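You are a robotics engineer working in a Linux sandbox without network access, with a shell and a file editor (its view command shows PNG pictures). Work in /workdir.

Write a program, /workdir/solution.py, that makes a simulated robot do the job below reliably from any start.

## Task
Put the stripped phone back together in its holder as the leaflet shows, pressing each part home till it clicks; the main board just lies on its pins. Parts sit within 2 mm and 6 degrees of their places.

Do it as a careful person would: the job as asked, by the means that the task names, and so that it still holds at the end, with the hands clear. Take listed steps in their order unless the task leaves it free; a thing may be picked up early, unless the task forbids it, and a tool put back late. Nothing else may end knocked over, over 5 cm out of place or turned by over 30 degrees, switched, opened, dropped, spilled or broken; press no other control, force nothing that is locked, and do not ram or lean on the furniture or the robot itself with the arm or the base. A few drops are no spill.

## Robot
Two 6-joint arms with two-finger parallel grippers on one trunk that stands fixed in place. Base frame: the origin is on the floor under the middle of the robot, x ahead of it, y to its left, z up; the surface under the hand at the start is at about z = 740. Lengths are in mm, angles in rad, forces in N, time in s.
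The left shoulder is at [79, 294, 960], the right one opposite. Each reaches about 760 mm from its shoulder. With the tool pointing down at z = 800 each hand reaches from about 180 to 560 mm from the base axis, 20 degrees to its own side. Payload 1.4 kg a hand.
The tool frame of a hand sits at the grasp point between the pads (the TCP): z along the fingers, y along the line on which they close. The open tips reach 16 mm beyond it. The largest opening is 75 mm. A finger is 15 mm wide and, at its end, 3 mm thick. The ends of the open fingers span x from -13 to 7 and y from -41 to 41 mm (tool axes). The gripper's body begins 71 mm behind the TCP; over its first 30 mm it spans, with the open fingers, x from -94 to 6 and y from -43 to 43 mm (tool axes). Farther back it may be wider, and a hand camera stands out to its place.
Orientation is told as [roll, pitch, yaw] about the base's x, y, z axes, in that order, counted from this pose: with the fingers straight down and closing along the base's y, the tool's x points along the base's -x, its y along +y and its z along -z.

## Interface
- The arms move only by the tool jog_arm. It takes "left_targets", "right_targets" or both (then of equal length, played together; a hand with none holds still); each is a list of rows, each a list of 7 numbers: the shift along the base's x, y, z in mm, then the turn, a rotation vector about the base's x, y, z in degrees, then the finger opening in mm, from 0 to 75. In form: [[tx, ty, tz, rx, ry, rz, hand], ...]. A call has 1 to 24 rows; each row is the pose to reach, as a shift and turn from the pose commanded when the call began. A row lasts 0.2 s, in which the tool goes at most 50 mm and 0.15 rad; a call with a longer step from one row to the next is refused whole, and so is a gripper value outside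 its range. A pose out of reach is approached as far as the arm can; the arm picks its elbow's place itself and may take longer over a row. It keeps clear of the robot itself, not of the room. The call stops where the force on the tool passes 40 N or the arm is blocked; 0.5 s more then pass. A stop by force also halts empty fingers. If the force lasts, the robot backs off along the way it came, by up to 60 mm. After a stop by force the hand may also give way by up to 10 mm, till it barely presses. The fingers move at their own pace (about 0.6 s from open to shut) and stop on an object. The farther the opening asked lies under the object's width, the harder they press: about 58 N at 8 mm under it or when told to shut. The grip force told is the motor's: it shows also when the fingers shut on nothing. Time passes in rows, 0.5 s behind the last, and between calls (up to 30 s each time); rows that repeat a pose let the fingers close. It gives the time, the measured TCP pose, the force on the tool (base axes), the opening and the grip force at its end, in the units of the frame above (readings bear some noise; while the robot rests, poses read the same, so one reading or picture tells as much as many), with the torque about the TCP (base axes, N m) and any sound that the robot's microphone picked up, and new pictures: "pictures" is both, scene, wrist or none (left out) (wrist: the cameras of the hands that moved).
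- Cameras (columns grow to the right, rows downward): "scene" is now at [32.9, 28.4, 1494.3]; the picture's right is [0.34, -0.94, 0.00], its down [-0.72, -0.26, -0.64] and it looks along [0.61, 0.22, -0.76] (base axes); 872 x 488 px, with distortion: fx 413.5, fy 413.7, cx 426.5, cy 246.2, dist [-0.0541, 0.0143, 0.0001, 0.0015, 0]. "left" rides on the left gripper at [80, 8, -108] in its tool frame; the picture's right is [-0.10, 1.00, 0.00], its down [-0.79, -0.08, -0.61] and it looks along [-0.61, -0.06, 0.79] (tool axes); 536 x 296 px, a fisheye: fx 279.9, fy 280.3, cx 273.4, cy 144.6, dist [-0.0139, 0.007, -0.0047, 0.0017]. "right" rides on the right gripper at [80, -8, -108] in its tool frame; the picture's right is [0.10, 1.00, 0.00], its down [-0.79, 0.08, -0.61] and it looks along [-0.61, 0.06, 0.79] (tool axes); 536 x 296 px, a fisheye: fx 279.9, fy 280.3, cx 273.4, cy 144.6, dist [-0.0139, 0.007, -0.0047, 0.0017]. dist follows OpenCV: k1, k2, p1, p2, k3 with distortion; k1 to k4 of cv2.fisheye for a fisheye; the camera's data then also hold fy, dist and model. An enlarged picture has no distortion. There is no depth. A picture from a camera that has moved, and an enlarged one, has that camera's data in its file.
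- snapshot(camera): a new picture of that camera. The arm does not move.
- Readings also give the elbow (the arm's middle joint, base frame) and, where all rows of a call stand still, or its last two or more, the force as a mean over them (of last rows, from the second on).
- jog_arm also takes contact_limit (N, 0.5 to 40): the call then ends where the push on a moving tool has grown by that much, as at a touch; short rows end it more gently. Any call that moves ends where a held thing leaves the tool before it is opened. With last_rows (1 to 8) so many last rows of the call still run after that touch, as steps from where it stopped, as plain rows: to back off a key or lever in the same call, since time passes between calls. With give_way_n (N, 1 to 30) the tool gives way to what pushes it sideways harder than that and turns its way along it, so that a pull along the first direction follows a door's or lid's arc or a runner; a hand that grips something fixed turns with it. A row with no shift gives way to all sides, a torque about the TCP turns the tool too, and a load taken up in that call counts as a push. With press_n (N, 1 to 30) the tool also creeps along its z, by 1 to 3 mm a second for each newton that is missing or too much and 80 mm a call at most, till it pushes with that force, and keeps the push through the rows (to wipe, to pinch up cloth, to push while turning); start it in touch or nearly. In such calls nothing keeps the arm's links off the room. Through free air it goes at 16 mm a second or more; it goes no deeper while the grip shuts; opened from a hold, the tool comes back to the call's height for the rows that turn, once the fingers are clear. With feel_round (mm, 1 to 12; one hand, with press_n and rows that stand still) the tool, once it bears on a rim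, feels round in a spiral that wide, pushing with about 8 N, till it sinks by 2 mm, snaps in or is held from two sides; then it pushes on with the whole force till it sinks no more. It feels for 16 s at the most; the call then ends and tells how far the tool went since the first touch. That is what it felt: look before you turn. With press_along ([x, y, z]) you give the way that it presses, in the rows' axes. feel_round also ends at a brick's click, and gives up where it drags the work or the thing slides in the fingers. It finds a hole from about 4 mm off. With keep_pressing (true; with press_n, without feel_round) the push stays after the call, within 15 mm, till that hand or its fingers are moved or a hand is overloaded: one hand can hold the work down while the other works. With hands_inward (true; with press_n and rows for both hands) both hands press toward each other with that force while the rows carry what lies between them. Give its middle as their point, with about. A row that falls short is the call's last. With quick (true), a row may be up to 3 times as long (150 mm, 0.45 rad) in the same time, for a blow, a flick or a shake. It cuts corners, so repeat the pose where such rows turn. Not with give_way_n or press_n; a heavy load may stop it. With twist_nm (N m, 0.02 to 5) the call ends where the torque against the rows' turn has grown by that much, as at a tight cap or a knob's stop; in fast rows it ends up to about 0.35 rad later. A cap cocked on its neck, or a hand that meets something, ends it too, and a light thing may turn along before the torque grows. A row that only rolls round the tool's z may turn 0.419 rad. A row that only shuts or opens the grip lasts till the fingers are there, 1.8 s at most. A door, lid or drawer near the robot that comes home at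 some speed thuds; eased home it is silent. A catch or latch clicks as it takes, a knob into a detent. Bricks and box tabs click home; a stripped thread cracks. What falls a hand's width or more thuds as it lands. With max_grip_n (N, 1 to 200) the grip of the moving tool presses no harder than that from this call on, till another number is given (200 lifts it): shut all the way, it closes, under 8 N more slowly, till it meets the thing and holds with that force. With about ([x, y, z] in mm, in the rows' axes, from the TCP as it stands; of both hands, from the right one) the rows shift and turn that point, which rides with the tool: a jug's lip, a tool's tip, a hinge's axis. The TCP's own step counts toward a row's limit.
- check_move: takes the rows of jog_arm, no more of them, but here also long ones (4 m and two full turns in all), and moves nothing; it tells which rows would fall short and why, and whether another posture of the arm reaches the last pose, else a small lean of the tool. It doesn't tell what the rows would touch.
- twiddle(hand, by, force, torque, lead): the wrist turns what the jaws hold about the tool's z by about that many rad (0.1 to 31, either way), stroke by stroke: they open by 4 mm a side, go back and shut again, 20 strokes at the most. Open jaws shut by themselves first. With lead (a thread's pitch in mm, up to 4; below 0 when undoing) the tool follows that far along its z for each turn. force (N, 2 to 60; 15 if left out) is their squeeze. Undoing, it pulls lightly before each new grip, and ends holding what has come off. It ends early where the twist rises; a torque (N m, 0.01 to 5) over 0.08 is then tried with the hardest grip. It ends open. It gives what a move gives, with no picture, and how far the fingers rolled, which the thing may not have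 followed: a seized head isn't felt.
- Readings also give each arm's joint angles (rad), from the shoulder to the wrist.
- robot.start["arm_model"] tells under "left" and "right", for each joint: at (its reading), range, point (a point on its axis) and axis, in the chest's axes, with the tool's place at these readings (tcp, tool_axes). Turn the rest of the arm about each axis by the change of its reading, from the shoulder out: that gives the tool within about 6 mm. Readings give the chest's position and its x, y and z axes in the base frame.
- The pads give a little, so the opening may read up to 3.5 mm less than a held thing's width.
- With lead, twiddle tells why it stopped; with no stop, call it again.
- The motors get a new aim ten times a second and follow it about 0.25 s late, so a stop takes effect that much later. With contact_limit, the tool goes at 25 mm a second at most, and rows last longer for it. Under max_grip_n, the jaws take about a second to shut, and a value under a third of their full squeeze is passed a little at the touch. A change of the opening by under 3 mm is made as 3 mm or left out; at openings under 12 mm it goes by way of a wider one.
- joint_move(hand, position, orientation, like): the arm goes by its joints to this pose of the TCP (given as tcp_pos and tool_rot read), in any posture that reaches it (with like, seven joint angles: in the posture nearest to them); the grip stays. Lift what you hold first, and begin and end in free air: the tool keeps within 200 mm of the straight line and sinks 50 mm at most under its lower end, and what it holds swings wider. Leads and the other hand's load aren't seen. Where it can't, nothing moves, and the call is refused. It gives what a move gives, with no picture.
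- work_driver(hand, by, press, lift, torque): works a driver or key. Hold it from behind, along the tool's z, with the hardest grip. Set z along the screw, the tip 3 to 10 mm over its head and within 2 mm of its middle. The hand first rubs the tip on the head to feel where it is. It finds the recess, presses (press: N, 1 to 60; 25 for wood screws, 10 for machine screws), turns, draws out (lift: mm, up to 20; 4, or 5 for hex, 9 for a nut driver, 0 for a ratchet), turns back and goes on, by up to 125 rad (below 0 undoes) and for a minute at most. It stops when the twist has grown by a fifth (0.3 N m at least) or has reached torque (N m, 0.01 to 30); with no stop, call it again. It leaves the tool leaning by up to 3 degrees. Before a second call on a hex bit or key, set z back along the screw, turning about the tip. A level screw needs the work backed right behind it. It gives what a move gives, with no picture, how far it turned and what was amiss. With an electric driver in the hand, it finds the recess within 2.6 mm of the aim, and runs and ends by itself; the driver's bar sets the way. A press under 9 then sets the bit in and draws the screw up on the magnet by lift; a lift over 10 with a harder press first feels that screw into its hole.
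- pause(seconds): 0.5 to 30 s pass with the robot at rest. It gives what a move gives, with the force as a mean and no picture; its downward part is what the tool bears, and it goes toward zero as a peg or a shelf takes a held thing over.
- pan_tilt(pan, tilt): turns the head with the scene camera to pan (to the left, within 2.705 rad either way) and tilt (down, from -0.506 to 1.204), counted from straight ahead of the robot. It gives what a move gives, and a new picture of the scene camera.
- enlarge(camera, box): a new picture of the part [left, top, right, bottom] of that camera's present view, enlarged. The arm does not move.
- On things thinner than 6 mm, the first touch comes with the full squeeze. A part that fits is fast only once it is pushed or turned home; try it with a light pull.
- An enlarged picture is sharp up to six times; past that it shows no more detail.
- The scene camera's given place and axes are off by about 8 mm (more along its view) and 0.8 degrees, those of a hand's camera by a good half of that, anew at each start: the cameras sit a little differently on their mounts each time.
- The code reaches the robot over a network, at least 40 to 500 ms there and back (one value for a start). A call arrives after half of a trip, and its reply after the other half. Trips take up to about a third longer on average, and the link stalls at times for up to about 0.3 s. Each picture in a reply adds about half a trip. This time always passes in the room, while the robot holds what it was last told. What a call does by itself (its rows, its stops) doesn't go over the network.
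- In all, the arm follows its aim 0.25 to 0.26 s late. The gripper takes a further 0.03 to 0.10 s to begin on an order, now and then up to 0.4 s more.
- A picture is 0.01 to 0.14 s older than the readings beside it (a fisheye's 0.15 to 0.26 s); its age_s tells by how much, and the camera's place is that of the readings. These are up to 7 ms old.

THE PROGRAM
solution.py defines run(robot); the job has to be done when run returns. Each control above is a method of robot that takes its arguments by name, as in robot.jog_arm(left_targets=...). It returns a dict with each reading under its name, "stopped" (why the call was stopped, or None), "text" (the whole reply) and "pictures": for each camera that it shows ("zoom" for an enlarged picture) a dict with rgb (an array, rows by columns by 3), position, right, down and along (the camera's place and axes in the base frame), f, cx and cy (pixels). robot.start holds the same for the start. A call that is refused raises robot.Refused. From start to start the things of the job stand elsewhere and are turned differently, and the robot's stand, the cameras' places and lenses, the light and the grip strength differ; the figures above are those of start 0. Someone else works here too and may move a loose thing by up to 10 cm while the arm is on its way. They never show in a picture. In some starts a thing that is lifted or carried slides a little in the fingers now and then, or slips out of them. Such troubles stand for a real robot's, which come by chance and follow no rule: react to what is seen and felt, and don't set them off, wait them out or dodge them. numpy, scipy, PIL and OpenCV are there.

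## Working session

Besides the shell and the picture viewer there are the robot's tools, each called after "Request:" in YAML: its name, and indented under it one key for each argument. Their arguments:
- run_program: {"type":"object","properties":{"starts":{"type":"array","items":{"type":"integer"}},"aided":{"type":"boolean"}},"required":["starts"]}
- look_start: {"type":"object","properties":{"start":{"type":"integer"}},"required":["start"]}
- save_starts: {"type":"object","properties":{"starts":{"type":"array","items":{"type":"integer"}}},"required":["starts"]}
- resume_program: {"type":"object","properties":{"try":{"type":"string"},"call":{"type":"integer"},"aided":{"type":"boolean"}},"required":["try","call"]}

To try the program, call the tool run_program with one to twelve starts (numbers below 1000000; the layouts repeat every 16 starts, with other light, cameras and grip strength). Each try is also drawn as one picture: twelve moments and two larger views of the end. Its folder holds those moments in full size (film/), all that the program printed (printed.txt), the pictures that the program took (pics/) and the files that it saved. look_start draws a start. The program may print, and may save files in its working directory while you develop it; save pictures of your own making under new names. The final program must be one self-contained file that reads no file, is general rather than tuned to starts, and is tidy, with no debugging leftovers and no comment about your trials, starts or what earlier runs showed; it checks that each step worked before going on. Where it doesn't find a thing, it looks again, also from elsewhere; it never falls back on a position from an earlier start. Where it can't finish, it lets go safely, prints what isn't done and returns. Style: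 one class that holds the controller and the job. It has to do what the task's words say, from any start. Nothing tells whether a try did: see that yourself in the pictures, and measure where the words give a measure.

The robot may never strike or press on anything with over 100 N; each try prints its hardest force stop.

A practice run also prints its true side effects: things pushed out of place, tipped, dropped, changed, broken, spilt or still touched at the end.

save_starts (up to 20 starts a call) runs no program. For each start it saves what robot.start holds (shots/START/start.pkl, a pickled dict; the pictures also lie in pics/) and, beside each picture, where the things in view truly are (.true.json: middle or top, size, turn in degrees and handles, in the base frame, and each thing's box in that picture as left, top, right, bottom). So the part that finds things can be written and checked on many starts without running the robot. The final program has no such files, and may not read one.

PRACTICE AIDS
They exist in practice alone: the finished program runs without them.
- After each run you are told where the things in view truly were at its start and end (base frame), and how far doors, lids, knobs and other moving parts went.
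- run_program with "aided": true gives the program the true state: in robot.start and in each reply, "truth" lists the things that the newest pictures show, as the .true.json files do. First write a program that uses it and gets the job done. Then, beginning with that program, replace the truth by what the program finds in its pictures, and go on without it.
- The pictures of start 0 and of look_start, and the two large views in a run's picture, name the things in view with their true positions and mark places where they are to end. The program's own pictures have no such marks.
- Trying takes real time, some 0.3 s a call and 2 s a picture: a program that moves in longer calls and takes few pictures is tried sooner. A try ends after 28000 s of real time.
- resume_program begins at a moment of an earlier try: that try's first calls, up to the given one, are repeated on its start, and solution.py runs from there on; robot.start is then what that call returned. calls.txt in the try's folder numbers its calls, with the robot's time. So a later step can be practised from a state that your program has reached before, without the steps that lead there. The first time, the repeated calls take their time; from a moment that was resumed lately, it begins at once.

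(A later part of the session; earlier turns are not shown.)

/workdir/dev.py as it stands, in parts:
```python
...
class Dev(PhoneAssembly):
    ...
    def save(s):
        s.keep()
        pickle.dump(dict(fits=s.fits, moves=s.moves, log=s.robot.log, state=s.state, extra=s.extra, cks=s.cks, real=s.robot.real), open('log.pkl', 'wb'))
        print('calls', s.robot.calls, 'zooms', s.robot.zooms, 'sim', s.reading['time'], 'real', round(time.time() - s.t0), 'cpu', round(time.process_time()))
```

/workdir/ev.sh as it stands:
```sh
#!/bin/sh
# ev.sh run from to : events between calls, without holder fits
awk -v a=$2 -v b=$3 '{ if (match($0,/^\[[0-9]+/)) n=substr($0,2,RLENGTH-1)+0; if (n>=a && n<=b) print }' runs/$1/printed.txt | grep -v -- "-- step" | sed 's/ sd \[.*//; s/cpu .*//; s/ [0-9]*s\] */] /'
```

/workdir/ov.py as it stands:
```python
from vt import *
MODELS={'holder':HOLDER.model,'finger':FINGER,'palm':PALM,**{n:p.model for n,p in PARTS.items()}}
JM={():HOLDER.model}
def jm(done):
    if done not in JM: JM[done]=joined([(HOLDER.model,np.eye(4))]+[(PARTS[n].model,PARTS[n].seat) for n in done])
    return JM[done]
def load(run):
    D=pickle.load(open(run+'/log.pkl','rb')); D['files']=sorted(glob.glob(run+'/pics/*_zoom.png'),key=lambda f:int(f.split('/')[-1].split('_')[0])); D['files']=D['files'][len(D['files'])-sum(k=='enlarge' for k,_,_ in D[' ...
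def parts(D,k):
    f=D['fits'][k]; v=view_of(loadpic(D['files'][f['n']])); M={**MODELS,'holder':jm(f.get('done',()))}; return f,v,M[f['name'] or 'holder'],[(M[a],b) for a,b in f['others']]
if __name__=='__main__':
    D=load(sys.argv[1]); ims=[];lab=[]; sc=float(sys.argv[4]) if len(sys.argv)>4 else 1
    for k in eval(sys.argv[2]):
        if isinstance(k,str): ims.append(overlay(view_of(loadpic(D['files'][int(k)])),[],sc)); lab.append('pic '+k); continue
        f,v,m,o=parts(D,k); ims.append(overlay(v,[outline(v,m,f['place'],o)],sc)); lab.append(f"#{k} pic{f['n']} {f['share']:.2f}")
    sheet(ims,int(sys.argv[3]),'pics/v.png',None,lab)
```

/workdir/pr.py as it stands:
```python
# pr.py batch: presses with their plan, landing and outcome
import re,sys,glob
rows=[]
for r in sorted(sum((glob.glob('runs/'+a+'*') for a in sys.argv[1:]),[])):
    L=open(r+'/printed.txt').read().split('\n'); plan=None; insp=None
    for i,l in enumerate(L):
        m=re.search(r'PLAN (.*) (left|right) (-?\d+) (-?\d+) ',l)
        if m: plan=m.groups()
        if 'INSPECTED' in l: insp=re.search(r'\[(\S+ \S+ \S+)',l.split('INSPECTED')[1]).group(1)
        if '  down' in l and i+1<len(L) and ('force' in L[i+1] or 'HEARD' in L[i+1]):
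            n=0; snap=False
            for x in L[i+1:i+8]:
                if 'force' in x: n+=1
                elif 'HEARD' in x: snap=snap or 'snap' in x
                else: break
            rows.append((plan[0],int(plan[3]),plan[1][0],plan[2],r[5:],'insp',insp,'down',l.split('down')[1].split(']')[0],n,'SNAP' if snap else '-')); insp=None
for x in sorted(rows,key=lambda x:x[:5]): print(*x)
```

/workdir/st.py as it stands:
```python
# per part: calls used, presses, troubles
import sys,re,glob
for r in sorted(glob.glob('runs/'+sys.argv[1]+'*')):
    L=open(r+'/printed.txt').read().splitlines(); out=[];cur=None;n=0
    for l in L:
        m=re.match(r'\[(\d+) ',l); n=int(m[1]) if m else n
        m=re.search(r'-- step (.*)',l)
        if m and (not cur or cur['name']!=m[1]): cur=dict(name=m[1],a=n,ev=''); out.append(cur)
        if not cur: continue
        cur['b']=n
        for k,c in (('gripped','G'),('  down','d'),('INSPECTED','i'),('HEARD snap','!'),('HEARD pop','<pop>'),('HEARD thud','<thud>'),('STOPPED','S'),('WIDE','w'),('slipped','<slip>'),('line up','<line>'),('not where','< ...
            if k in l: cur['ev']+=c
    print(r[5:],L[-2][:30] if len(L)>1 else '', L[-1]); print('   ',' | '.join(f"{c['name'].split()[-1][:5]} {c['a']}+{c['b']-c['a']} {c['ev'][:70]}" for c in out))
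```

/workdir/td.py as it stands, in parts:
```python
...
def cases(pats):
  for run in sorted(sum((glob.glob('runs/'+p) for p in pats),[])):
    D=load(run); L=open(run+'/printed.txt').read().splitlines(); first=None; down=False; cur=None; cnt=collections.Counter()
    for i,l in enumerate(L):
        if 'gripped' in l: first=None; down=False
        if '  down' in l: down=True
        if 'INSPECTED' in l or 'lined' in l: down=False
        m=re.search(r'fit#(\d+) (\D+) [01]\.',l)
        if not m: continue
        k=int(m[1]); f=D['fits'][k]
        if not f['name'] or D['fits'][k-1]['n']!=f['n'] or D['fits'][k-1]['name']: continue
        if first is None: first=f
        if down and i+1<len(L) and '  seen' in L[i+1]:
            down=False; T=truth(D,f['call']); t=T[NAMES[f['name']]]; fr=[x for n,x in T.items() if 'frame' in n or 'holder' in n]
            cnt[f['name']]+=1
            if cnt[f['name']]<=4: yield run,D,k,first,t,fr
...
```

Request:
run_program:
  starts: [44,45,46,47,48,49,50,51]
  aided: true

```text
start 44: the program ran to its end; ended at 587 s after 401 calls; force stops 0; side effects: none; picture: runs/026_start44/film.png
truly, at the start (base frame, mm): main board middle [464.0, 155.0, 756.0], turned -80.0 degrees; processor shield middle [535.0, 80.0, 756.0], turned -58.0 degrees; camera unit middle [595.0, 80.0, 758.0], turned -108.0 degrees; earpiece unit middle [600.0, -130.0, 757.0], turned -78.0 degrees; charging port unit middle [540.0, -133.0, 757.0], turned -160.0 degrees; loudspeaker unit middle [480.0, -130.0, 757.0], turned -65.0 degrees; vibration motor middle [475.0, 80.0, 757.0], turned -90.0 degrees; slim battery middle [560.0, -210.0, 757.0], turned -106.0 degrees; back cover middle [578.0, 165.0, 751.0], turned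 -90.0 degrees; clamped phone frame middle [530.0, -25.0, 765.0], turned -90.0 degrees; beige job board middle [530.0, -25.0, 748.0], turned -90.0 degrees
truly, at the end (base frame, mm): main board middle [559.0, -25.0, 781.0], turned -90.0 degrees; processor shield middle [559.0, -25.0, 783.0], turned -90.0 degrees; camera unit middle [581.0, -10.0, 781.0], turned -90.0 degrees; charging port unit middle [478.0, -25.0, 780.0], turned -92.0 degrees; loudspeaker unit middle [479.0, -42.0, 780.0], turned -90.0 degrees; slim battery middle [517.0, -25.0, 781.0], turned -90.0 degrees; back cover middle [530.0, -25.0, 782.0], turned -90.0 degrees
]     fit#76 battery 0.75 183 [0.0 -0.2 -0.4 0.1 -0.7 -0.2] sd [0.04 0.29 0.23]
[354 513s]   seen [-2.4 3.2 14.2 1.0 0.0 0.2] (true [520.0, -23.0, 794.0] -90.00 1 [790.0, 799.0])
[356 516s]   lined 2 [-1.1 1.5 5.1 0.5 -0.5 0.0]
[357 519s]   down [-0.7 -0.3 -0.2 -0.2 -0.7 0.2] [-7.8, -5.1, 5.5]
[359 520s]     fit#77 H 0.72 835 [-0.8 -0.5 -0.1 -0.0 0.0 0.1] sd [0.02 0.16 0.14]
[359 520s]     fit#78 battery 0.73 192 [0.0 -0.2 -0.4 -0.5 -0.7 -0.1] sd [0.05 0.32 0.24]
[359 520s]   seen [-0.2 0.2 1.4 -0.6 -0.8 0.2] (true [517.0, -25.0, 782.0] -90.00 1 [778.0, 786.0])
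[360 524s]   down [0.1 -0.1 -0.4 -0.8 -0.8 0.1] [-8.3, -5.5, 5.5]
[361 526s]   force [-3.98, -2.61, 16.67] [-2, 120, 44, 29, -12, -1]
[362 527s] HEARD snap
[362 527s]   force [-4.56, -3.07, 20.82] [1, 143, 54, 42, -14, -1]
[366 532s] -- step battery
[366 532s] -- step back cover
[366 532s] PLAN back cover left 0 22 0.54 from [-187.5 47.5 -30.5 -0.0 -0.0 -0.0] to [0.0 0.0 0.0 0.0 0.0 0.0] cpu 0.45
[370 544s]     fit#79 back cover 1.00 288 [-3.3 -0.3 -1.3 -0.1 0.3 -0.1] sd [0.03 0.18 0.14]
[372 546s]   lined 2 [1.3 6.4 15.5 2.5 0.0 0.4]
[375 549s]   lined 3 [-0.4 0.2 0.5 0.7 0.4 -0.1]
[377 553s]   gripped [(57.7, 6.3), (57.3, 18.2)] [-0.7 0.1 0.4 0.7 0.4 -0.1]
[377 553s] -- step back cover
[380 557s]     fit#80 H 0.86 194 [-0.9 0.4 0.2 0.0 0.0 0.2] sd [0.07 0.15 0.24]
[380 557s]     fit#81 back cover 0.97 226 [0.0 -0.0 -0.2 -0.1 -0.5 0.2] sd [0.04 0.17 0.12]
[380 557s]   seen [4.8 -2.4 9.5 -0.5 -1.0 -0.3] (true [528.0, -30.0, 791.0] -90.00 1 [785.0, 797.0])
[386 563s]   lined 6 [2.1 0.4 5.6 0.6 -0.3 -0.1]
[387 563s]     fit#82 H 0.92 241 [2.0 -1.2 0.2 0.1 -0.0 -0.2] sd [0.06 0.14 0.16]
[387 563s]     fit#83 back cover 1.00 226 [0.1 0.0 -0.2 -0.1 -0.5 0.2] sd [0.04 0.17 0.12]
[387 563s]   seen [0.2 1.7 7.9 0.5 -0.3 0.1] (true [532.0, -25.0, 790.0] -90.00 1 [784.0, 795.0])
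[390 566s]   lined 3 [0.7 1.0 4.1 0.2 -0.6 0.1]
[391 570s]   down [-1.1 0.8 -0.6 -0.2 0.0 0.1] [-0.2, 0.1, 6.6]
[393 570s]     fit#84 H 0.95 209 [-1.9 1.3 -0.1 -0.1 0.0 0.1] sd [0.07 0.14 0.15]
[393 570s]     fit#85 back cover 0.98 192 [0.1 0.1 -0.2 -0.0 -0.5 0.2] sd [0.04 0.17 0.12]
[393 570s]   seen [0.3 0.3 1.3 -0.0 -0.1 -0.0] (true [531.0, -25.0, 783.0] -90.00 0 [778.0, 788.0])
[394 574s]   down [0.6 -0.6 -0.7 -0.3 0.1 -0.1] [-5.8, 4.6, 6.3]
[395 576s] HEARD snap
[395 576s]   force [-0.76, 0.79, 18.62] [-2, 126, 48, 50, -27, -2]
[399 580s] -- step back cover
The phone is back together.
calls 401 zooms 56 sim 586.5 real 989 cpu 51

start 45: the program ran to its end; ended at 666 s after 422 calls; force stops 0; side effects: none; picture: runs/026_start45/film.png
truly, at the start (base frame, mm): main board middle [464.0, 155.0, 756.0], turned -80.0 degrees; processor shield middle [535.0, 80.0, 756.0], turned -58.0 degrees; camera unit middle [595.0, 80.0, 758.0], turned -108.0 degrees; earpiece unit middle [600.0, -130.0, 757.0], turned -78.0 degrees; charging port unit middle [540.0, -133.0, 757.0], turned -160.0 degrees; loudspeaker unit middle [480.0, -130.0, 757.0], turned -65.0 degrees; vibration motor middle [475.0, 80.0, 757.0], turned -90.0 degrees; slim battery middle [560.0, -210.0, 757.0], turned -106.0 degrees; back cover middle [572.0, 181.0, 751.0], turned 83.0 degrees; clamped phone frame middle [530.0, -25.0, 765.0], turned -90.0 degrees; beige job board middle [530.0, -25.0, 748.0], turned -90.0 degrees
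truly, at the end (base frame, mm): main board middle [559.0, -26.0, 781.0], turned -90.0 degrees; processor shield middle [559.0, -26.0, 783.0], turned -90.0 degrees; camera unit middle [582.0, -10.0, 781.0], turned -90.0 degrees; charging port unit middle [479.0, -25.0, 780.0], turned -91.0 degrees; loudspeaker unit middle [480.0, -43.0, 780.0], turned -89.0 degrees; slim battery middle [518.0, -25.0, 781.0], turned -90.0 degrees; back cover middle [531.0, -25.0, 782.0], turned -90.0 degrees
 0.99 272 [4.5 1.7 -2.5 0.3 -0.1 0.2] sd [0.02 0.15 0.18]
[359 569s]   lined 5 [0.9 4.7 12.6 1.2 0.6 -0.4]
[368 578s]   lined 9 [-0.2 -1.4 -1.4 0.4 1.0 0.2]
[370 582s]   gripped [(58.0, 5.0), (57.5, 20.8)] [-0.3 -1.4 -1.4 0.4 1.0 0.2]
[370 582s] -- step back cover
[374 590s]   lined 3 [-1.8 1.6 8.5 -0.4 0.8 -0.6]
[375 592s]   down [5.5 1.5 -3.6 -0.4 -0.9 -0.6] [-11.5, 3.1, 7.1]
[378 596s] -- step back cover
[378 596s] PLAN back cover left 0 26 0.79 from [-219.5 35.1 -30.5 -0.0 -0.0 -100.6] to [0.0 0.0 0.0 0.0 0.0 0.0] cpu 0.57
[382 606s]     fit#79 back cover 0.98 262 [-0.7 -0.5 -3.1 0.1 -0.5 -0.0] sd [0.03 0.18 0.16]
[382 606s]     fit#80 back cover 0.98 263 [-0.7 4.4 -3.1 0.1 -0.5 -0.0] sd [0.03 0.18 0.16]
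[382 606s]     fit#81 back cover 0.40 150 [-1.2 -1.2 0.6 -1.3 -12.4 0.1] sd [0.22 0.49 0.48]
[382 606s]     fit#82 back cover 0.26 226 [2.3 3.4 -2.4 -10.3 -1.9 1.5] sd [0.07 0.31 0.16]
[382 606s]     fit#83 back cover 0.98 262 [-0.0 0.0 -0.0 0.0 -0.0 0.0] sd [0.03 0.18 0.16]
[385 610s]   lined 3 [-1.3 0.9 8.2 -0.9 1.1 0.0]
[391 617s]   lined 6 [-0.4 -1.6 -0.7 4.1 1.8 0.6]
[393 621s]   gripped [(58.0, 5.1), (57.5, 20.5)] [-0.3 -1.4 -0.7 4.1 1.8 0.6]
[393 621s] -- step back cover
[397 629s]     fit#84 H 0.72 431 [0.8 0.2 0.6 -0.2 -0.4 0.2] sd [0.04 0.2  0.24]
[397 629s]     fit#85 back cover 0.99 218 [0.5 -0.0 -0.1 -0.3 -1.9 -1.0] sd [0.04 0.18 0.1 ]
[397 629s]   seen [2.1 4.5 19.2 -3.1 -3.0 -1.2] (true [536.0, -27.0, 801.0] -91.00 5 [791.0, 811.0])
[400 633s]   lined 3 [0.9 2.5 5.7 0.2 -0.1 0.2]
[401 633s]     fit#86 H 0.88 222 [-0.3 0.0 0.9 0.1 0.1 -0.1] sd [0.07 0.16 0.15]
[401 633s]     fit#87 back cover 0.95 220 [0.5 0.1 0.2 0.5 -2.2 -1.0] sd [0.04 0.18 0.1 ]
[401 633s]   seen [1.2 2.6 7.6 0.9 -0.5 0.3] (true [533.0, -26.0, 789.0] -90.00 1 [783.0, 796.0])
[410 643s]   lined 9 [0.9 1.3 4.5 0.6 -0.3 0.0]
[411 646s]   down [-0.9 -0.4 -0.6 0.0 0.3 -0.0] [-9.5, 7.0, 6.4]
[413 647s]     fit#88 H 0.93 181 [0.2 -0.1 0.1 0.1 0.0 -0.0] sd [0.08 0.16 0.14]
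[413 647s]     fit#89 back cover 0.94 181 [0.6 0.1 0.2 0.5 -2.2 -1.0] sd [0.04 0.19 0.1 ]
[413 647s]   seen [-0.2 0.4 1.3 0.2 0.3 -0.0] (true [531.0, -25.0, 783.0] -90.00 0 [778.0, 789.0])
[414 651s]   down [-0.1 -0.4 -0.6 -0.0 0.5 -0.1] [-4.0, 3.9, 7.2]
[415 653s]   force [-7.07, 5.85, 18.43] [-3, 135, 48, 54, -62, 3]
[416 654s] HEARD snap
[416 654s]   force [-5.87, 4.69, 22.89] [-3, 155, 74, 63, -84, 3]
[420 660s] -- step back cover
The phone is back together.
calls 422 zooms 56 sim 666.3 real 1058 cpu 59

start 46: the program ran to its end; ended at 1316 s after 896 calls; force stops 0; side effects: none; picture: runs/026_start46/film.png
truly, at the start (base frame, mm): main board middle [464.0, 105.0, 756.0], turned -80.0 degrees; processor shield middle [535.0, 30.0, 756.0], turned -58.0 degrees; camera unit middle [595.0, 30.0, 758.0], turned -108.0 degrees; earpiece unit middle [600.0, -180.0, 757.0], turned -78.0 degrees; charging port unit middle [540.0, -183.0, 757.0], turned -160.0 degrees; loudspeaker unit middle [480.0, -180.0, 757.0], turned -65.0 degrees; vibration motor middle [475.0, 30.0, 757.0], turned -90.0 degrees; slim battery middle [560.0, -260.0, 757.0], turned -106.0 degrees; back cover middle [547.0, 130.0, 751.0], turned -14.0 degrees; clamped phone frame middle [530.0, -75.0, 765.0], turned -90.0 degrees; beige job board middle [530.0, -75.0, 748.0], turned -90.0 degrees
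truly, at the end (base frame, mm): main board middle [559.0, -75.0, 781.0], turned -90.0 degrees; processor shield middle [532.0, 11.0, 754.0], turned -73.0 degrees; camera unit middle [582.0, -59.0, 781.0], turned -90.0 degrees; earpiece unit middle [585.0, -87.0, 780.0], turned -90.0 degrees; charging port unit middle [479.0, -74.0, 780.0], turned -91.0 degrees; loudspeaker unit middle [480.0, -92.0, 780.0], turned -89.0 degrees; vibration motor middle [479.0, -57.0, 780.0], turned 40.0 degrees; slim battery middle [561.0, -260.0, 757.0], turned -106.0 degrees; back cover middle [548.0, 130.0, 751.0], turned -13.0 degrees; clamped phone frame middle [531.0, -74.0, 765.0], turned -90.0 degrees; beige job board middle [531.0, -75.0, 748.0], turned -90.0 degrees
fit#306 shield 0.33 64 [4.9 0.2 1.0 4.6 2.4 2.0] sd [0.86 0.14 0.64]
[887 1292s]     fit#307 shield 0.52 52 [3.3 -3.1 -2.2 -5.5 1.6 0.1] sd [0.11 0.95 0.76]
[887 1292s]     fit#308 shield 0.39 57 [-1.9 -0.3 -0.5 -3.8 -9.2 7.9] sd [1.58 0.3  0.64]
[887 1292s]     fit#309 shield 0.39 76 [3.6 -1.3 6.8 1.9 -8.6 -0.8] sd [0.71 0.1  0.46]
[887 1292s]     fit#310 shield 0.43 46 [-0.8 6.6 5.3 11.6 0.2 -0.8] sd [0.55 2.96 1.02]
[887 1292s]     fit#311 shield 0.65 31 [-0.5 0.1 -5.4 11.9 -2.3 4.5] sd [0.07 0.85 1.19]
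[887 1292s]     fit#312 shield 0.39 46 [2.0 -3.7 -3.7 4.1 -20.0 -6.0] sd [0.5  2.75 1.92]
[887 1292s]     fit#313 shield 0.32 57 [1.3 4.3 2.7 27.4 11.6 1.4] sd [0.26 1.11 0.27]
[887 1292s]     fit#314 shield 0.49 45 [4.3 5.0 2.8 -4.0 -17.8 4.9] sd [1.2  0.16 0.5 ]
[887 1292s]     fit#315 shield 0.40 75 [-0.2 -5.5 3.0 3.7 0.6 0.5] sd [0.1  0.72 0.67]
[887 1292s]     fit#316 shield 0.48 42 [-0.2 -4.7 -0.6 8.9 19.7 2.8] sd [1.25 0.15 0.46]
With the shield: it is not where it was.
[887 1292s] -- step shield
[890 1300s]     fit#317 H 0.85 428 [1.6 -5.3 4.2 0.3 -0.4 -0.5] sd [0.18 0.9  1.29]
[892 1300s] FOUND shield [171.6 31.3 -16.0 0.0 0.0 75.0] (true [532.0, 11.0, 754.0] -73.00 28 [746.0, 763.0])
[892 1300s] -- step shield
[892 1300s] PLAN shield right 0 22 1.12 from [171.6 31.3 -16.0 0.0 0.0 75.0] to [0.0 28.0 4.0 0.0 0.0 0.0] cpu 1.48
[895 1311s]     fit#318 shield 0.40 60 [4.4 -6.5 -0.6 6.9 -0.7 -0.4] sd [0.08 0.64 0.82]
[895 1311s]     fit#319 shield 0.34 94 [-0.0 -0.3 1.4 -1.1 1.7 0.6] sd [0.17 0.87 1.09]
[895 1311s]     fit#320 shield 0.00 0 [0.0 -0.0 -0.0 -0.0 0.0 0.0] sd [1.75 4.39 4.53]
[895 1311s]     fit#321 shield 0.62 74 [-2.6 -5.3 -0.5 -2.0 -4.2 -0.1] sd [0.68 0.07 0.7 ]
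[895 1311s]     fit#322 shield 0.00 0 [0.0 0.0 0.0 0.0 0.0 -0.0] sd [4.49 2.69 3.92]
[895 1311s]     fit#323 shield 0.53 72 [1.8 -0.3 0.2 1.0 -11.6 -3.8] sd [0.85 0.19 0.52]
[895 1311s]     fit#324 shield 0.79 43 [3.0 -0.1 0.1 -1.0 -21.3 -1.0] sd [1.05 0.14 1.42]
[895 1311s]     fit#325 shield 0.51 41 [0.9 0.9 1.0 12.5 1.6 -1.7] sd [1.4  0.28 0.66]
[895 1311s]     fit#326 shield 0.42 73 [0.8 -0.4 -0.2 6.9 -6.1 -1.0] sd [0.11 0.49 0.6 ]
[895 1311s]     fit#327 shield 0.69 64 [-1.3 -0.0 0.6 1.0 -2.7 -0.3] sd [0.68 0.07 0.77]
[895 1311s]     fit#328 shield 0.61 31 [-0.6 2.9 1.9 -9.1 6.2 -0.8] sd [0.1  3.48 4.2 ]
With the shield: it is not where it was.
Given up: the shield does not go home. Not fitted: shield, battery, back cover.
calls 896 zooms 148 sim 1316.3 real 2166 cpu 159

start 47: the program ran to its end; ended at 908 s after 603 calls; force stops 0; side effects: none; picture: runs/026_start47/film.png
truly, at the start (base frame, mm): main board middle [464.0, 155.0, 756.0], turned -80.0 degrees; processor shield middle [535.0, 80.0, 756.0], turned -58.0 degrees; camera unit middle [595.0, 80.0, 758.0], turned -108.0 degrees; earpiece unit middle [600.0, -130.0, 757.0], turned -78.0 degrees; charging port unit middle [540.0, -133.0, 757.0], turned -160.0 degrees; loudspeaker unit middle [480.0, -130.0, 757.0], turned -65.0 degrees; vibration motor middle [475.0, 80.0, 757.0], turned -90.0 degrees; slim battery middle [560.0, -210.0, 757.0], turned -106.0 degrees; back cover middle [560.0, 176.0, 751.0], turned -90.0 degrees; clamped phone frame middle [530.0, -25.0, 765.0], turned -90.0 degrees; beige job board middle [530.0, -25.0, 748.0], turned -90.0 degrees
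truly, at the end (base frame, mm): main board middle [559.0, -25.0, 781.0], turned -90.0 degrees; earpiece unit middle [585.0, -38.0, 780.0], turned -90.0 degrees; charging port unit middle [479.0, -25.0, 780.0], turned -91.0 degrees; loudspeaker unit middle [480.0, -43.0, 780.0], turned -91.0 degrees; vibration motor middle [479.0, -8.0, 780.0], turned -90.0 degrees; slim battery middle [518.0, -25.0, 781.0], turned -90.0 degrees; back cover middle [531.0, -25.0, 782.0], turned -90.0 degrees
9 0.23]
[552 822s]   seen [-0.8 0.5 8.6 0.3 1.3 0.5] (true [519.0, -24.0, 789.0] -90.00 1 [785.0, 793.0])
[556 828s]   lined 4 [-1.3 2.0 6.0 0.7 1.2 0.0]
[557 831s]   down [0.3 -0.2 -0.6 -0.3 0.8 0.1] [-9.9, -7.1, 4.8]
[559 832s]     fit#147 H 0.73 826 [-0.0 -0.1 -0.3 -0.1 0.0 0.0] sd [0.02 0.16 0.14]
[559 832s]     fit#148 battery 0.73 181 [-0.0 -0.2 -0.2 -0.8 -0.7 -0.0] sd [0.04 0.33 0.25]
[559 832s]   seen [-0.0 0.2 1.4 0.1 0.6 -0.1] (true [518.0, -25.0, 782.0] -90.00 0 [778.0, 785.0])
[560 836s]   down [-0.5 -0.5 0.1 -0.2 0.4 0.0] [-3.2, -2.0, 5.4]
[561 838s]   force [-2.54, -1.37, 15.88] [-2, 116, 45, 27, -6, -2]
[562 839s] HEARD snap
[562 839s]   force [0.57, 1.2, 21.17] [-2, 139, 60, 37, -8, 1]
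[566 845s] -- step battery
[566 845s] -- step back cover
[566 845s] PLAN back cover left 0 26 0.61 from [-200.0 30.0 -30.5 0.0 -0.0 0.0] to [0.0 0.0 0.0 0.0 0.0 0.0] cpu 0.52
[570 857s]     fit#149 back cover 1.00 288 [-1.5 -2.6 -1.1 -0.1 0.2 -0.2] sd [0.03 0.17 0.14]
[572 859s]   lined 2 [0.5 4.2 10.5 0.8 -1.3 -0.1]
[574 862s]   lined 2 [-0.4 -0.2 -0.5 -0.5 -1.0 -0.0]
[576 866s]   gripped [(57.7, 9.2), (57.3, 20.9)] [-0.4 -0.2 -0.6 -0.5 -0.9 -0.1]
[576 866s] -- step back cover
[579 870s]     fit#150 H 0.87 254 [-1.0 0.8 0.3 0.1 0.0 -0.0] sd [0.06 0.18 0.22]
[579 870s]     fit#151 back cover 0.96 227 [-0.2 -0.0 -0.2 -0.1 1.0 0.4] sd [0.04 0.17 0.11]
[579 870s]   seen [5.5 0.5 16.3 0.9 -0.2 -0.6] (true [531.0, -31.0, 798.0] -91.00 1 [792.0, 805.0])
[582 874s]   lined 3 [2.1 1.5 6.5 0.1 -0.5 -0.1]
[583 874s]     fit#152 H 0.93 254 [1.2 -0.6 -0.2 0.0 -0.1 -0.1] sd [0.05 0.14 0.15]
[583 874s]     fit#153 back cover 0.98 226 [-0.2 -0.0 -0.2 -0.1 1.0 0.4] sd [0.04 0.17 0.11]
[583 874s]   seen [0.9 2.1 9.2 0.1 -0.4 -0.0] (true [533.0, -26.0, 791.0] -90.00 1 [785.0, 796.0])
[591 884s]   lined 8 [1.1 1.9 6.4 0.6 0.2 0.1]
[592 887s]   down [0.1 -0.3 -0.3 0.0 0.7 0.0] [-9.5, 7.3, 4.0]
[594 888s]     fit#154 H 0.95 203 [-0.1 0.1 -0.0 -0.1 0.1 -0.0] sd [0.07 0.15 0.15]
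[594 888s]     fit#155 back cover 0.96 191 [-0.1 -0.0 -0.2 -0.0 0.9 0.3] sd [0.04 0.17 0.11]
[594 888s]   seen [0.3 0.3 1.5 0.3 0.5 0.1] (true [531.0, -26.0, 783.0] -90.00 1 [778.0, 789.0])
[595 892s]   down [-0.4 0.2 0.0 0.1 0.6 0.1] [-0.8, 0.9, 5.5]
[596 894s]   force [-3.42, 2.92, 16.45] [-1, 123, 53, 48, -34, -1]
[597 895s] HEARD snap
[597 895s]   force [-4.11, 3.68, 20.93] [-1, 145, 70, 65, -45, -2]
[601 901s] -- step back cover
The phone is back together.
calls 603 zooms 89 sim 907.7 real 1544 cpu 66

start 48: the program ran to its end; ended at 626 s after 406 calls; force stops 0; side effects: none; picture: runs/026_start48/film.png
truly, at the start (base frame, mm): main board middle [464.0, 155.0, 756.0], turned -80.0 degrees; processor shield middle [535.0, 80.0, 756.0], turned -58.0 degrees; camera unit middle [595.0, 80.0, 758.0], turned -108.0 degrees; earpiece unit middle [600.0, -130.0, 757.0], turned -78.0 degrees; charging port unit middle [540.0, -133.0, 757.0], turned -160.0 degrees; loudspeaker unit middle [480.0, -130.0, 757.0], turned -65.0 degrees; vibration motor middle [475.0, 80.0, 757.0], turned -90.0 degrees; slim battery middle [560.0, -210.0, 757.0], turned -106.0 degrees; back cover middle [578.0, 165.0, 751.0], turned -90.0 degrees; clamped phone frame middle [530.0, -25.0, 765.0], turned -90.0 degrees; beige job board middle [530.0, -25.0, 748.0], turned -90.0 degrees
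truly, at the end (base frame, mm): main board middle [559.0, -25.0, 781.0], turned -90.0 degrees; camera unit middle [582.0, -10.0, 781.0], turned -90.0 degrees; earpiece unit middle [584.0, -38.0, 780.0], turned -90.0 degrees; charging port unit middle [479.0, -25.0, 780.0], turned -91.0 degrees; loudspeaker unit middle [480.0, -42.0, 780.0], turned -90.0 degrees; slim battery middle [518.0, -25.0, 781.0], turned -90.0 degrees; back cover middle [531.0, -25.0, 782.0], turned -90.0 degrees
 819 [-0.7 -0.0 0.3 -0.0 0.1 0.1] sd [0.02 0.15 0.13]
[358 547s]     fit#75 battery 0.77 230 [0.2 0.0 -0.3 -0.1 -0.5 -0.0] sd [0.05 0.3  0.23]
[358 547s]   seen [0.5 1.4 4.7 0.6 -1.1 -0.2] (true [519.0, -25.0, 785.0] -90.00 1 [781.0, 789.0])
[364 555s]   lined 6 [-0.9 1.4 3.8 0.6 -0.7 -0.0]
[365 558s]   down [0.2 -0.6 -0.2 -0.0 -1.1 -0.0] [-8.7, -4.9, 6.3]
[367 558s]     fit#76 H 0.69 827 [-0.4 -0.4 -0.2 -0.0 -0.0 0.1] sd [0.02 0.17 0.14]
[367 558s]     fit#77 battery 0.69 195 [0.1 -0.2 -0.1 -0.4 -0.3 0.0] sd [0.05 0.34 0.25]
[367 558s]   seen [-0.0 -0.2 1.6 -0.2 -0.7 -0.0] (true [518.0, -25.0, 782.0] -90.00 1 [778.0, 786.0])
[368 563s]   down [0.3 -0.6 0.0 -0.3 -0.7 -0.0] [-8.4, -4.5, 6.9]
[369 564s] HEARD snap
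[369 564s]   force [-4.33, -3.28, 17.9] [1, 131, 41, 23, -6, 0]
[372 569s] -- step battery
[372 569s] -- step back cover
[372 569s] PLAN back cover left 0 30 0.71 from [-190.0 47.5 -30.5 -0.0 0.0 0.0] to [0.0 0.0 0.0 0.0 0.0 0.0] cpu 0.51
[376 581s]     fit#78 back cover 0.96 276 [-2.4 -1.2 -1.6 -0.1 0.3 0.1] sd [0.03 0.17 0.12]
[378 583s]   lined 2 [0.9 3.1 10.6 0.9 -0.2 -0.2]
[380 585s]   lined 2 [0.1 -0.2 -0.0 0.0 0.2 -0.2]
[382 589s]   gripped [(57.8, 4.6), (57.4, 17.6)] [0.0 -0.2 -0.2 0.0 0.2 -0.2]
[382 589s] -- step back cover
[385 594s]     fit#79 H 0.81 231 [-1.1 0.5 0.9 0.1 -0.0 0.2] sd [0.07 0.18 0.21]
[385 594s]     fit#80 back cover 0.94 232 [-0.0 -0.3 -0.6 0.0 -0.2 0.2] sd [0.04 0.17 0.1 ]
[385 594s]   seen [6.2 -0.4 14.4 0.7 -1.1 -1.0] (true [530.0, -31.0, 796.0] -91.00 1 [790.0, 803.0])
[388 597s]   lined 3 [2.6 2.7 10.2 0.8 -1.5 -0.1]
[389 597s]     fit#81 H 0.85 237 [0.9 -0.5 0.0 0.0 -0.0 -0.0] sd [0.06 0.15 0.17]
[389 597s]     fit#82 back cover 0.96 232 [-0.0 -0.3 -0.6 0.0 -0.1 0.2] sd [0.04 0.17 0.1 ]
[389 597s]   seen [1.7 3.2 12.7 0.8 -1.4 -0.0] (true [534.0, -26.0, 794.0] -90.00 2 [788.0, 801.0])
[395 604s]   lined 6 [1.1 1.4 5.7 0.7 -0.7 -0.0]
[396 608s]   down [-0.1 -0.4 0.3 0.2 0.0 -0.2] [-5.1, 3.8, 7.5]
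[398 609s]     fit#83 H 0.96 186 [-0.0 -0.2 -0.0 0.0 -0.0 -0.0] sd [0.07 0.16 0.13]
[398 609s]     fit#84 back cover 0.97 193 [-0.0 -0.3 -0.6 0.0 -0.1 0.2] sd [0.04 0.17 0.09]
[398 609s]   seen [0.3 0.3 1.4 0.4 0.0 -0.1] (true [531.0, -25.0, 783.0] -90.00 0 [778.0, 789.0])
[399 613s]   down [0.0 0.2 0.3 0.3 0.2 -0.1] [-9.0, 6.6, 7.3]
[400 615s] HEARD snap
[400 615s]   force [-7.58, 6.28, 18.41] [-2, 127, 57, 37, -54, 5]
[404 620s] -- step back cover
The phone is back together.
calls 406 zooms 55 sim 626.3 real 1022 cpu 50

start 49: the program ran to its end; ended at 841 s after 601 calls; force stops 0; side effects: none; picture: runs/026_start49/film.png
truly, at the start (base frame, mm): main board middle [464.0, 155.0, 756.0], turned -80.0 degrees; processor shield middle [535.0, 80.0, 756.0], turned -58.0 degrees; camera unit middle [595.0, 80.0, 758.0], turned -108.0 degrees; earpiece unit middle [600.0, -130.0, 757.0], turned -78.0 degrees; charging port unit middle [540.0, -133.0, 757.0], turned -160.0 degrees; loudspeaker unit middle [480.0, -130.0, 757.0], turned -65.0 degrees; vibration motor middle [475.0, 80.0, 757.0], turned -90.0 degrees; slim battery middle [560.0, -210.0, 757.0], turned -106.0 degrees; back cover middle [578.0, 165.0, 751.0], turned -90.0 degrees; clamped phone frame middle [530.0, -25.0, 765.0], turned -90.0 degrees; beige job board middle [530.0, -25.0, 748.0], turned -90.0 degrees
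truly, at the end (base frame, mm): main board middle [559.0, -25.0, 781.0], turned -90.0 degrees; processor shield middle [559.0, -25.0, 783.0], turned -89.0 degrees; camera unit middle [582.0, -10.0, 781.0], turned -90.0 degrees; charging port unit middle [479.0, -25.0, 780.0], turned -91.0 degrees; loudspeaker unit middle [480.0, -42.0, 780.0], turned -90.0 degrees; slim battery middle [518.0, -25.0, 781.0], turned -90.0 degrees; back cover middle [531.0, -25.0, 782.0], turned -90.0 degrees
.9 0.3] (true [518.0, -26.0, 784.0] -89.00 1 [781.0, 788.0])
[545 757s]   down [1.7 0.2 2.9 -0.0 -1.5 0.6] [-6.1, -4.9, 8.6]
[546 758s]   force [-7.14, -5.35, 20.67] [-3, 152, 35, 23, -52, 14]
[547 760s]   force [-7.2, -5.28, 25.34] [-3, 174, 54, 25, -69, 16]
[554 766s]     fit#138 H 0.76 838 [0.1 -0.1 -0.6 0.0 -0.1 -0.1] sd [0.01 0.16 0.13]
[554 766s]     fit#139 battery 0.79 200 [-0.8 -0.4 0.5 -0.1 0.2 -0.9] sd [0.04 0.35 0.26]
[554 766s]   INSPECTED [0.2 -0.1 1.5 -0.1 0.2 -0.2] (0.30 1.61) (true [518.0, -25.0, 782.0] -90.00 0 [778.0, 785.0])
[554 766s] -- step battery
[562 778s]   lined 7 [-1.3 0.4 5.5 6.4 -3.2 0.2]
[563 781s]   down [1.0 -0.9 -0.0 6.5 -4.6 0.7] [-3.9, -2.7, 7.8]
[564 783s] HEARD snap
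[564 783s]   force [-7.44, -4.9, 20.59] [-4, 146, 33, 35, -62, 19]
[566 786s] -- step battery
[566 786s] -- step back cover
[566 786s] PLAN back cover left 0 22 0.53 from [-190.0 47.5 -30.5 0.0 -0.0 -0.0] to [0.0 0.0 0.0 0.0 0.0 0.0] cpu 0.50
[570 797s]     fit#140 back cover 0.90 281 [-1.1 0.8 -1.4 -0.1 0.2 -0.2] sd [0.03 0.16 0.14]
[572 800s]   lined 2 [1.2 6.6 14.7 2.3 -1.0 0.1]
[576 804s]   lined 4 [-0.5 -0.3 -1.2 0.4 -0.8 0.4]
[578 808s]   gripped [(57.7, 4.1), (57.4, 18.2)] [-0.4 -0.3 -1.2 0.3 -0.7 0.3]
[578 808s] -- step back cover
[581 812s]     fit#141 H 0.89 219 [-0.7 0.7 0.3 0.1 0.0 -0.1] sd [0.06 0.15 0.17]
[581 812s]     fit#142 back cover 0.98 229 [-0.1 0.1 -0.1 -0.2 0.8 -0.2] sd [0.03 0.16 0.11]
[581 812s]   seen [5.5 0.1 11.2 -0.0 0.1 -0.9] (true [531.0, -30.0, 793.0] -91.00 0 [788.0, 798.0])
[584 815s]   lined 3 [1.6 1.4 6.0 0.4 1.4 0.0]
[585 815s]     fit#143 H 0.91 253 [0.8 -0.5 -0.1 0.1 -0.0 -0.1] sd [0.05 0.13 0.14]
[585 815s]     fit#144 back cover 0.98 229 [-0.1 0.1 -0.1 -0.2 0.7 -0.3] sd [0.03 0.16 0.11]
[585 815s]   seen [0.9 1.9 8.6 0.4 1.4 0.1] (true [533.0, -26.0, 790.0] -90.00 1 [784.0, 796.0])
[590 821s]   lined 5 [1.0 1.7 5.8 0.1 0.9 0.0]
[591 824s]   down [-0.9 0.0 -0.5 -0.7 1.7 -0.1] [-10.2, 8.0, 5.5]
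[593 824s]     fit#145 H 0.93 205 [-0.8 0.6 0.0 -0.0 0.0 0.1] sd [0.06 0.14 0.14]
[593 824s]     fit#146 back cover 0.98 228 [-0.0 0.1 -0.1 -0.1 0.7 -0.3] sd [0.03 0.16 0.11]
[593 824s]   seen [0.1 0.2 1.7 -0.4 1.6 -0.1] (true [531.0, -25.0, 783.0] -90.00 2 [777.0, 790.0])
[594 828s]   down [0.1 -0.1 -0.8 -0.7 1.8 -0.2] [-3.1, 1.3, 7.9]
[595 830s] HEARD snap
[595 830s]   force [1.29, -1.19, 18.72] [-3, 127, 50, 49, -23, -2]
[599 835s] -- step back cover
The phone is back together.
calls 601 zooms 82 sim 841.0 real 1400 cpu 71

start 50: the program ran to its end; ended at 1373 s after 1242 calls; force stops 1, the hardest at 40 N; side effects: none; picture: runs/026_start50/film.png
truly, at the start (base frame, mm): main board middle [464.0, 155.0, 756.0], turned -80.0 degrees; processor shield middle [535.0, 80.0, 756.0], turned -58.0 degrees; camera unit middle [595.0, 80.0, 758.0], turned -108.0 degrees; earpiece unit middle [600.0, -130.0, 757.0], turned -78.0 degrees; charging port unit middle [540.0, -133.0, 757.0], turned -160.0 degrees; loudspeaker unit middle [480.0, -130.0, 757.0], turned -65.0 degrees; vibration motor middle [475.0, 80.0, 757.0], turned -90.0 degrees; slim battery middle [560.0, -210.0, 757.0], turned -106.0 degrees; back cover middle [578.0, 165.0, 751.0], turned -90.0 degrees; clamped phone frame middle [530.0, -25.0, 765.0], turned -90.0 degrees; beige job board middle [530.0, -25.0, 748.0], turned -90.0 degrees
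truly, at the end (base frame, mm): main board middle [465.0, 154.0, 756.0], turned -80.0 degrees; processor shield middle [537.0, 79.0, 756.0], turned -58.0 degrees; camera unit middle [583.0, -11.0, 781.0], turned -90.0 degrees; earpiece unit middle [585.0, -39.0, 780.0], turned -90.0 degrees; charging port unit middle [480.0, -26.0, 780.0], turned -88.0 degrees; loudspeaker unit middle [482.0, -131.0, 757.0], turned -65.0 degrees; vibration motor middle [480.0, -8.0, 780.0], turned -85.0 degrees; slim battery middle [562.0, -211.0, 757.0], turned -106.0 degrees; back cover middle [579.0, 164.0, 751.0], turned -90.0 degrees
cpu 0.42
[1068 1210s]     fit#119 loudspeaker 0.96 233 [0.3 -1.1 -0.3 -0.1 -0.0 -0.1] sd [0.41 0.04 0.63]
[1091 1230s]   lined 23 [-8.0 1.5 -6.8 -10.4 -6.1 3.8]
With the loudspeaker: the hand does not line up.
[1091 1230s] -- step loudspeaker
[1091 1230s] PLAN loudspeaker right 90 2 0.10 from [105.9 -49.3 -22.6 0.1 0.0 25.2] to [17.5 -51.0 0.0 0.0 0.0 0.0] cpu 0.41
[1094 1234s]     fit#120 loudspeaker 0.98 231 [-0.0 2.7 0.1 0.1 0.0 0.1] sd [0.41 0.03 0.63]
[1112 1249s]   lined 18 [-7.5 3.2 -6.9 -9.5 -6.8 3.5]
With the loudspeaker: the hand does not line up.
[1112 1249s] -- step loudspeaker
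[1112 1249s] PLAN loudspeaker right 90 2 0.10 from [105.0 -47.3 -22.6 0.1 0.0 25.3] to [17.5 -51.0 0.0 0.0 0.0 0.0] cpu 0.45
[1115 1253s]     fit#121 loudspeaker 0.94 233 [-0.5 0.4 0.1 0.1 0.0 -0.0] sd [0.4  0.04 0.63]
[1139 1274s]   lined 24 [-5.4 2.1 -6.7 -10.0 -7.3 4.7]
With the loudspeaker: the hand does not line up.
[1139 1274s] -- step loudspeaker
[1139 1274s] PLAN loudspeaker right 90 2 0.10 from [104.4 -47.2 -22.6 0.2 0.1 25.3] to [17.5 -51.0 0.0 0.0 0.0 0.0] cpu 0.41
[1142 1278s]     fit#122 loudspeaker 0.94 232 [0.2 -0.7 0.0 0.1 0.1 0.0] sd [0.4  0.05 0.63]
[1164 1297s]   lined 22 [-6.7 3.1 -6.6 -9.1 -7.4 3.5]
With the loudspeaker: the hand does not line up.
[1164 1297s] -- step loudspeaker
[1164 1297s] PLAN loudspeaker right 90 2 0.10 from [104.8 -47.6 -22.6 0.2 0.1 25.3] to [17.5 -51.0 0.0 0.0 0.0 0.0] cpu 0.44
[1167 1301s]     fit#123 loudspeaker 0.95 228 [0.5 0.8 0.0 0.0 0.1 -0.0] sd [0.4  0.05 0.63]
[1188 1320s]   lined 21 [-8.8 2.3 -6.7 -7.1 -7.6 3.2]
With the loudspeaker: the hand does not line up.
[1188 1320s] -- step loudspeaker
[1188 1320s] PLAN loudspeaker right 90 2 0.10 from [105.0 -46.8 -22.6 0.2 0.1 25.3] to [17.5 -51.0 0.0 0.0 0.0 0.0] cpu 0.44
[1191 1324s]     fit#124 loudspeaker 0.99 220 [0.2 -2.1 -0.3 -0.2 -0.1 0.1] sd [0.41 0.05 0.63]
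[1215 1345s]   lined 24 [-5.3 1.3 -7.1 -9.8 -6.5 3.8]
With the loudspeaker: the hand does not line up.
[1215 1345s] -- step loudspeaker
[1215 1345s] PLAN loudspeaker right 90 2 0.10 from [105.9 -48.3 -22.6 0.1 0.1 25.4] to [17.5 -51.0 0.0 0.0 0.0 0.0] cpu 0.40
[1218 1348s]     fit#125 loudspeaker 0.97 229 [-0.8 1.6 0.1 0.0 -0.0 -0.0] sd [0.41 0.03 0.63]
[1240 1367s]   lined 22 [-5.7 1.8 -6.3 -12.3 -7.9 4.4]
With the loudspeaker: the hand does not line up.
Given up: the loudspeaker does not go home. Not fitted: loudspeaker, main board, shield, battery, back cover.
calls 1242 zooms 84 sim 1372.7 real 2185 cpu 88

start 51: the program ran to its end; ended at 1044 s after 603 calls; force stops 0; side effects: none; picture: runs/026_start51/film.png
truly, at the start (base frame, mm): main board middle [464.0, 155.0, 756.0], turned -80.0 degrees; processor shield middle [535.0, 80.0, 756.0], turned -58.0 degrees; camera unit middle [595.0, 80.0, 758.0], turned -108.0 degrees; earpiece unit middle [600.0, -130.0, 757.0], turned -78.0 degrees; charging port unit middle [540.0, -133.0, 757.0], turned -160.0 degrees; loudspeaker unit middle [480.0, -130.0, 757.0], turned -65.0 degrees; vibration motor middle [475.0, 80.0, 757.0], turned -90.0 degrees; slim battery middle [560.0, -210.0, 757.0], turned -106.0 degrees; back cover middle [578.0, 165.0, 751.0], turned -90.0 degrees; clamped phone frame middle [530.0, -25.0, 765.0], turned -90.0 degrees; beige job board middle [530.0, -25.0, 748.0], turned -90.0 degrees
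truly, at the end (base frame, mm): main board middle [559.0, -25.0, 781.0], turned -90.0 degrees; processor shield middle [536.0, 80.0, 756.0], turned -58.0 degrees; camera unit middle [582.0, -10.0, 781.0], turned -90.0 degrees; earpiece unit middle [584.0, -38.0, 780.0], turned -90.0 degrees; charging port unit middle [479.0, -25.0, 780.0], turned -90.0 degrees; loudspeaker unit middle [480.0, -43.0, 780.0], turned -88.0 degrees; vibration motor middle [479.0, -8.0, 780.0], turned -85.0 degrees; slim battery middle [561.0, -210.0, 757.0], turned -106.0 degrees; back cover middle [579.0, 165.0, 751.0], turned -90.0 degrees
[795.0, 799.0])
[541 958s]   lined 6 [-0.0 0.0 -2.0 0.5 -0.6 0.1]
[542 958s]     fit#148 H 0.56 782 [0.3 -0.2 0.1 0.0 0.0 -0.0] sd [0.03 0.15 0.09]
[542 958s]     fit#149 main board 0.76 82 [-0.1 -0.0 -0.5 1.8 0.9 0.1] sd [0.06 0.4  0.2 ]
[542 958s]   seen [-0.3 0.5 2.2 3.2 -0.5 0.4] (true [558.0, -25.0, 784.0] -90.00 3 [781.0, 786.0])
[562 984s]   lined 20 [0.4 0.1 2.7 4.0 -0.8 -0.2]
[563 987s]   down [-0.8 1.0 -0.0 4.2 0.0 0.0] [-2.9, 1.3, 5.4]
[565 988s]     fit#150 H 0.57 768 [0.4 -0.1 0.2 -0.0 0.1 0.0] sd [0.03 0.16 0.09]
[565 988s]     fit#151 main board 0.78 81 [0.0 -0.2 -0.2 3.0 0.3 -0.3] sd [0.06 0.4  0.2 ]
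[565 988s]   seen [-0.1 0.9 1.9 5.6 -0.7 -0.5] (true [559.0, -25.0, 783.0] -90.00 5 [780.0, 786.0])
[568 992s]     fit#152 H 0.67 566 [-0.3 0.2 0.3 -0.0 -0.0 0.1] sd [0.03 0.15 0.1 ]
[568 992s]     fit#153 main board 0.86 83 [-0.0 -0.3 -0.6 0.8 0.6 -0.3] sd [0.06 0.41 0.19]
[568 992s]   seen [1.2 2.5 12.1 4.3 -0.9 -0.5] (true [560.0, -26.0, 793.0] -90.00 6 [790.0, 797.0])
[579 1006s]   lined 11 [1.5 1.2 5.9 4.0 -2.0 -0.4]
[580 1010s]   down [0.3 -0.3 2.1 3.5 -1.3 -0.5] [-6.0, 4.2, 8.3]
[582 1010s]     fit#154 H 0.60 727 [-1.4 1.3 -0.3 -0.0 0.0 0.2] sd [0.03 0.16 0.09]
[582 1010s]     fit#155 main board 0.70 82 [-0.1 -0.3 -0.5 4.0 0.8 -0.3] sd [0.06 0.39 0.21]
[582 1010s]   seen [2.4 -0.9 4.5 6.9 -1.2 -0.7] (true [557.0, -27.0, 786.0] -91.00 9 [782.0, 790.0])
[586 1016s]     fit#156 H 0.68 512 [1.8 -0.5 0.4 -0.0 -0.0 -0.2] sd [0.03 0.18 0.11]
[586 1016s]     fit#157 main board 0.79 94 [0.0 -0.0 -0.6 4.3 0.6 -0.4] sd [0.06 0.39 0.21]
[586 1016s]   seen [3.0 -0.2 17.8 8.1 -2.1 -0.8] (true [558.0, -28.0, 799.0] -91.00 10 [794.0, 804.0])
[593 1026s]   lined 7 [0.9 0.9 4.2 6.4 -0.7 -0.3]
[594 1029s]   down [-1.2 0.8 -0.8 6.3 0.1 -0.3] [-9.2, 7.3, 7.3]
[596 1030s]     fit#158 H 0.54 773 [-1.2 0.1 -0.4 0.0 0.1 0.1] sd [0.03 0.16 0.09]
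[596 1030s]     fit#159 main board 0.77 87 [-0.0 -0.0 -0.4 5.6 0.6 -0.2] sd [0.06 0.38 0.22]
[596 1030s]   seen [0.2 1.1 1.6 7.8 -0.0 -0.2] (true [559.0, -25.0, 783.0] -90.00 8 [779.0, 786.0])
[601 1036s]     fit#160 H 0.68 636 [0.6 0.1 0.7 0.0 0.0 -0.0] sd [0.03 0.19 0.11]
[601 1036s]     fit#161 main board 0.72 81 [0.1 -0.7 -1.0 -0.4 0.5 0.1] sd [0.05 0.46 0.23]
[601 1036s]   INSPECTED [0.3 0.4 -0.0 -0.4 0.5 -0.1] (0.44 0.32) (true [559.0, -25.0, 781.0] -90.00 0 [779.0, 783.0])
Given up: the main board does not go home. Not fitted: main board, shield, battery, back cover.
calls 603 zooms 87 sim 1044.3 real 1734 cpu 132
```

```bash
cd /workdir && cat > x0.py <<'E'


def run(robot):
    import sys
    out = sys.stdout; sys.stdout = open('notes.txt', 'w')
    job = Dev(robot)
    try: job.run()
    except Exception: traceback.print_exc(file=sys.stdout)
    finally:
        job.save(); sys.stdout.close(); sys.stdout = out
        print(*open('notes.txt').read().splitlines()[-2:], sep='\n')
E
for r in runs/02[246]_*; do cp $r/printed.txt $r/notes.txt; done; sed -i 's/printed.txt/notes.txt/' st.py ev.sh td.py pr.py; python3 st.py 026
```

```text
026_start44 The phone is back together. calls 401 zooms 56 sim 586.5 real 989 cpu 51
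    earpi 0+76 Gdid! | camer 76+48 Gdid! | port 124+40 Gdid! | motor 164+45 Gdid! | louds 209+41 Gdid! | board 250+33 Gdi | shiel 283+55 Gdid! | batte 338+28 Gdd! | cover 366+33 Gdd!
026_start45 The phone is back together. calls 422 zooms 56 sim 666.3 real 1058 cpu 59
    earpi 0+73 Gdid! | camer 73+44 Gdid! | port 117+35 Gdid! | motor 152+41 Gdid! | louds 193+39 Gdid! | board 232+29 Gdi | shiel 261+47 Gdid! | batte 308+42 Gdd! | cover 350+70 GdGdd!
026_start46 Given up: the shield does not  calls 896 zooms 148 sim 1316.3 real 2166 cpu 159
    earpi 0+206 Gdddd<guides>ddddid! | camer 206+336 GdGdddd<guides>dddd<guides>dGdddd<guides>dddd<guides>dGdddid! | port 542+55 Gdid! | motor 597+70 Gdwddid! | louds 667+58 Gdid! | board 725+35 Gdi | shiel 760+135 G<unclear>w<unclear>dGS<slip>F<lost>F<lost>F<lost>F<lost>F<lost>F<lost
026_start47 The phone is back together. calls 603 zooms 89 sim 907.7 real 1544 cpu 66
    earpi 0+165 Gdddd<guides>ddddid! | camer 165+156 Gdddd<guides>dddd<guides>dGdid! | port 321+41 Gdid! | motor 362+45 Gdid! | louds 407+45 Gdid! | board 452+37 Gdi | shiel 489+39 Gdid! | batte 528+38 Gdd! | cover 566+35 Gdd!
026_start48 The phone is back together. calls 406 zooms 55 sim 626.3 real 1022 cpu 50
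    earpi 0+83 Gdid! | camer 83+42 Gdid! | port 125+40 Gdid! | motor 165+39 Gdid! | louds 204+46 Gdid! | board 250+32 Gdi | shiel 282+60 Gwdid! | batte 342+30 Gdd! | cover 372+32 Gdd!
026_start49 The phone is back together. calls 601 zooms 82 sim 841.0 real 1400 cpu 71
    earpi 0+197 Gdddd<guides>dddd<guides>dGdid! | camer 197+55 Gdid! | port 252+43 Gdid! | motor 295+35 Gdid! | louds 330+44 Gdid! | board 374+32 Gdi | shiel 406+66 GS<slip>FGdid! | batte 472+94 <line>Gdddid! | cover 566+33 Gdd!
026_start50 Given up: the loudspeaker does calls 1242 zooms 84 sim 1372.7 real 2185 cpu 88
    earpi 0+74 Gdid! | camer 74+271 GdwdddidSdSdSGSw<unclear>dGdid! | port 345+235 G<line><line>d<line><line>GdwiGdid! | motor 580+62 Gdid! | louds 642+598 <line><line><line><line><line><line><line><line><line><line><line><lin
026_start51 Given up: the main board does  calls 603 zooms 87 sim 1044.3 real 1734 cpu 132
    earpi 0+79 Gdid! | camer 79+42 Gdid! | port 121+63 Gdwdid! | motor 184+60 Gdidid! | louds 244+44 Gdid! | board 288+313 Gd<lost>d<lost>dGd<lost>d<lost>dGd<lost>dd<lost>d<lost>F<lost>FGdddi
```

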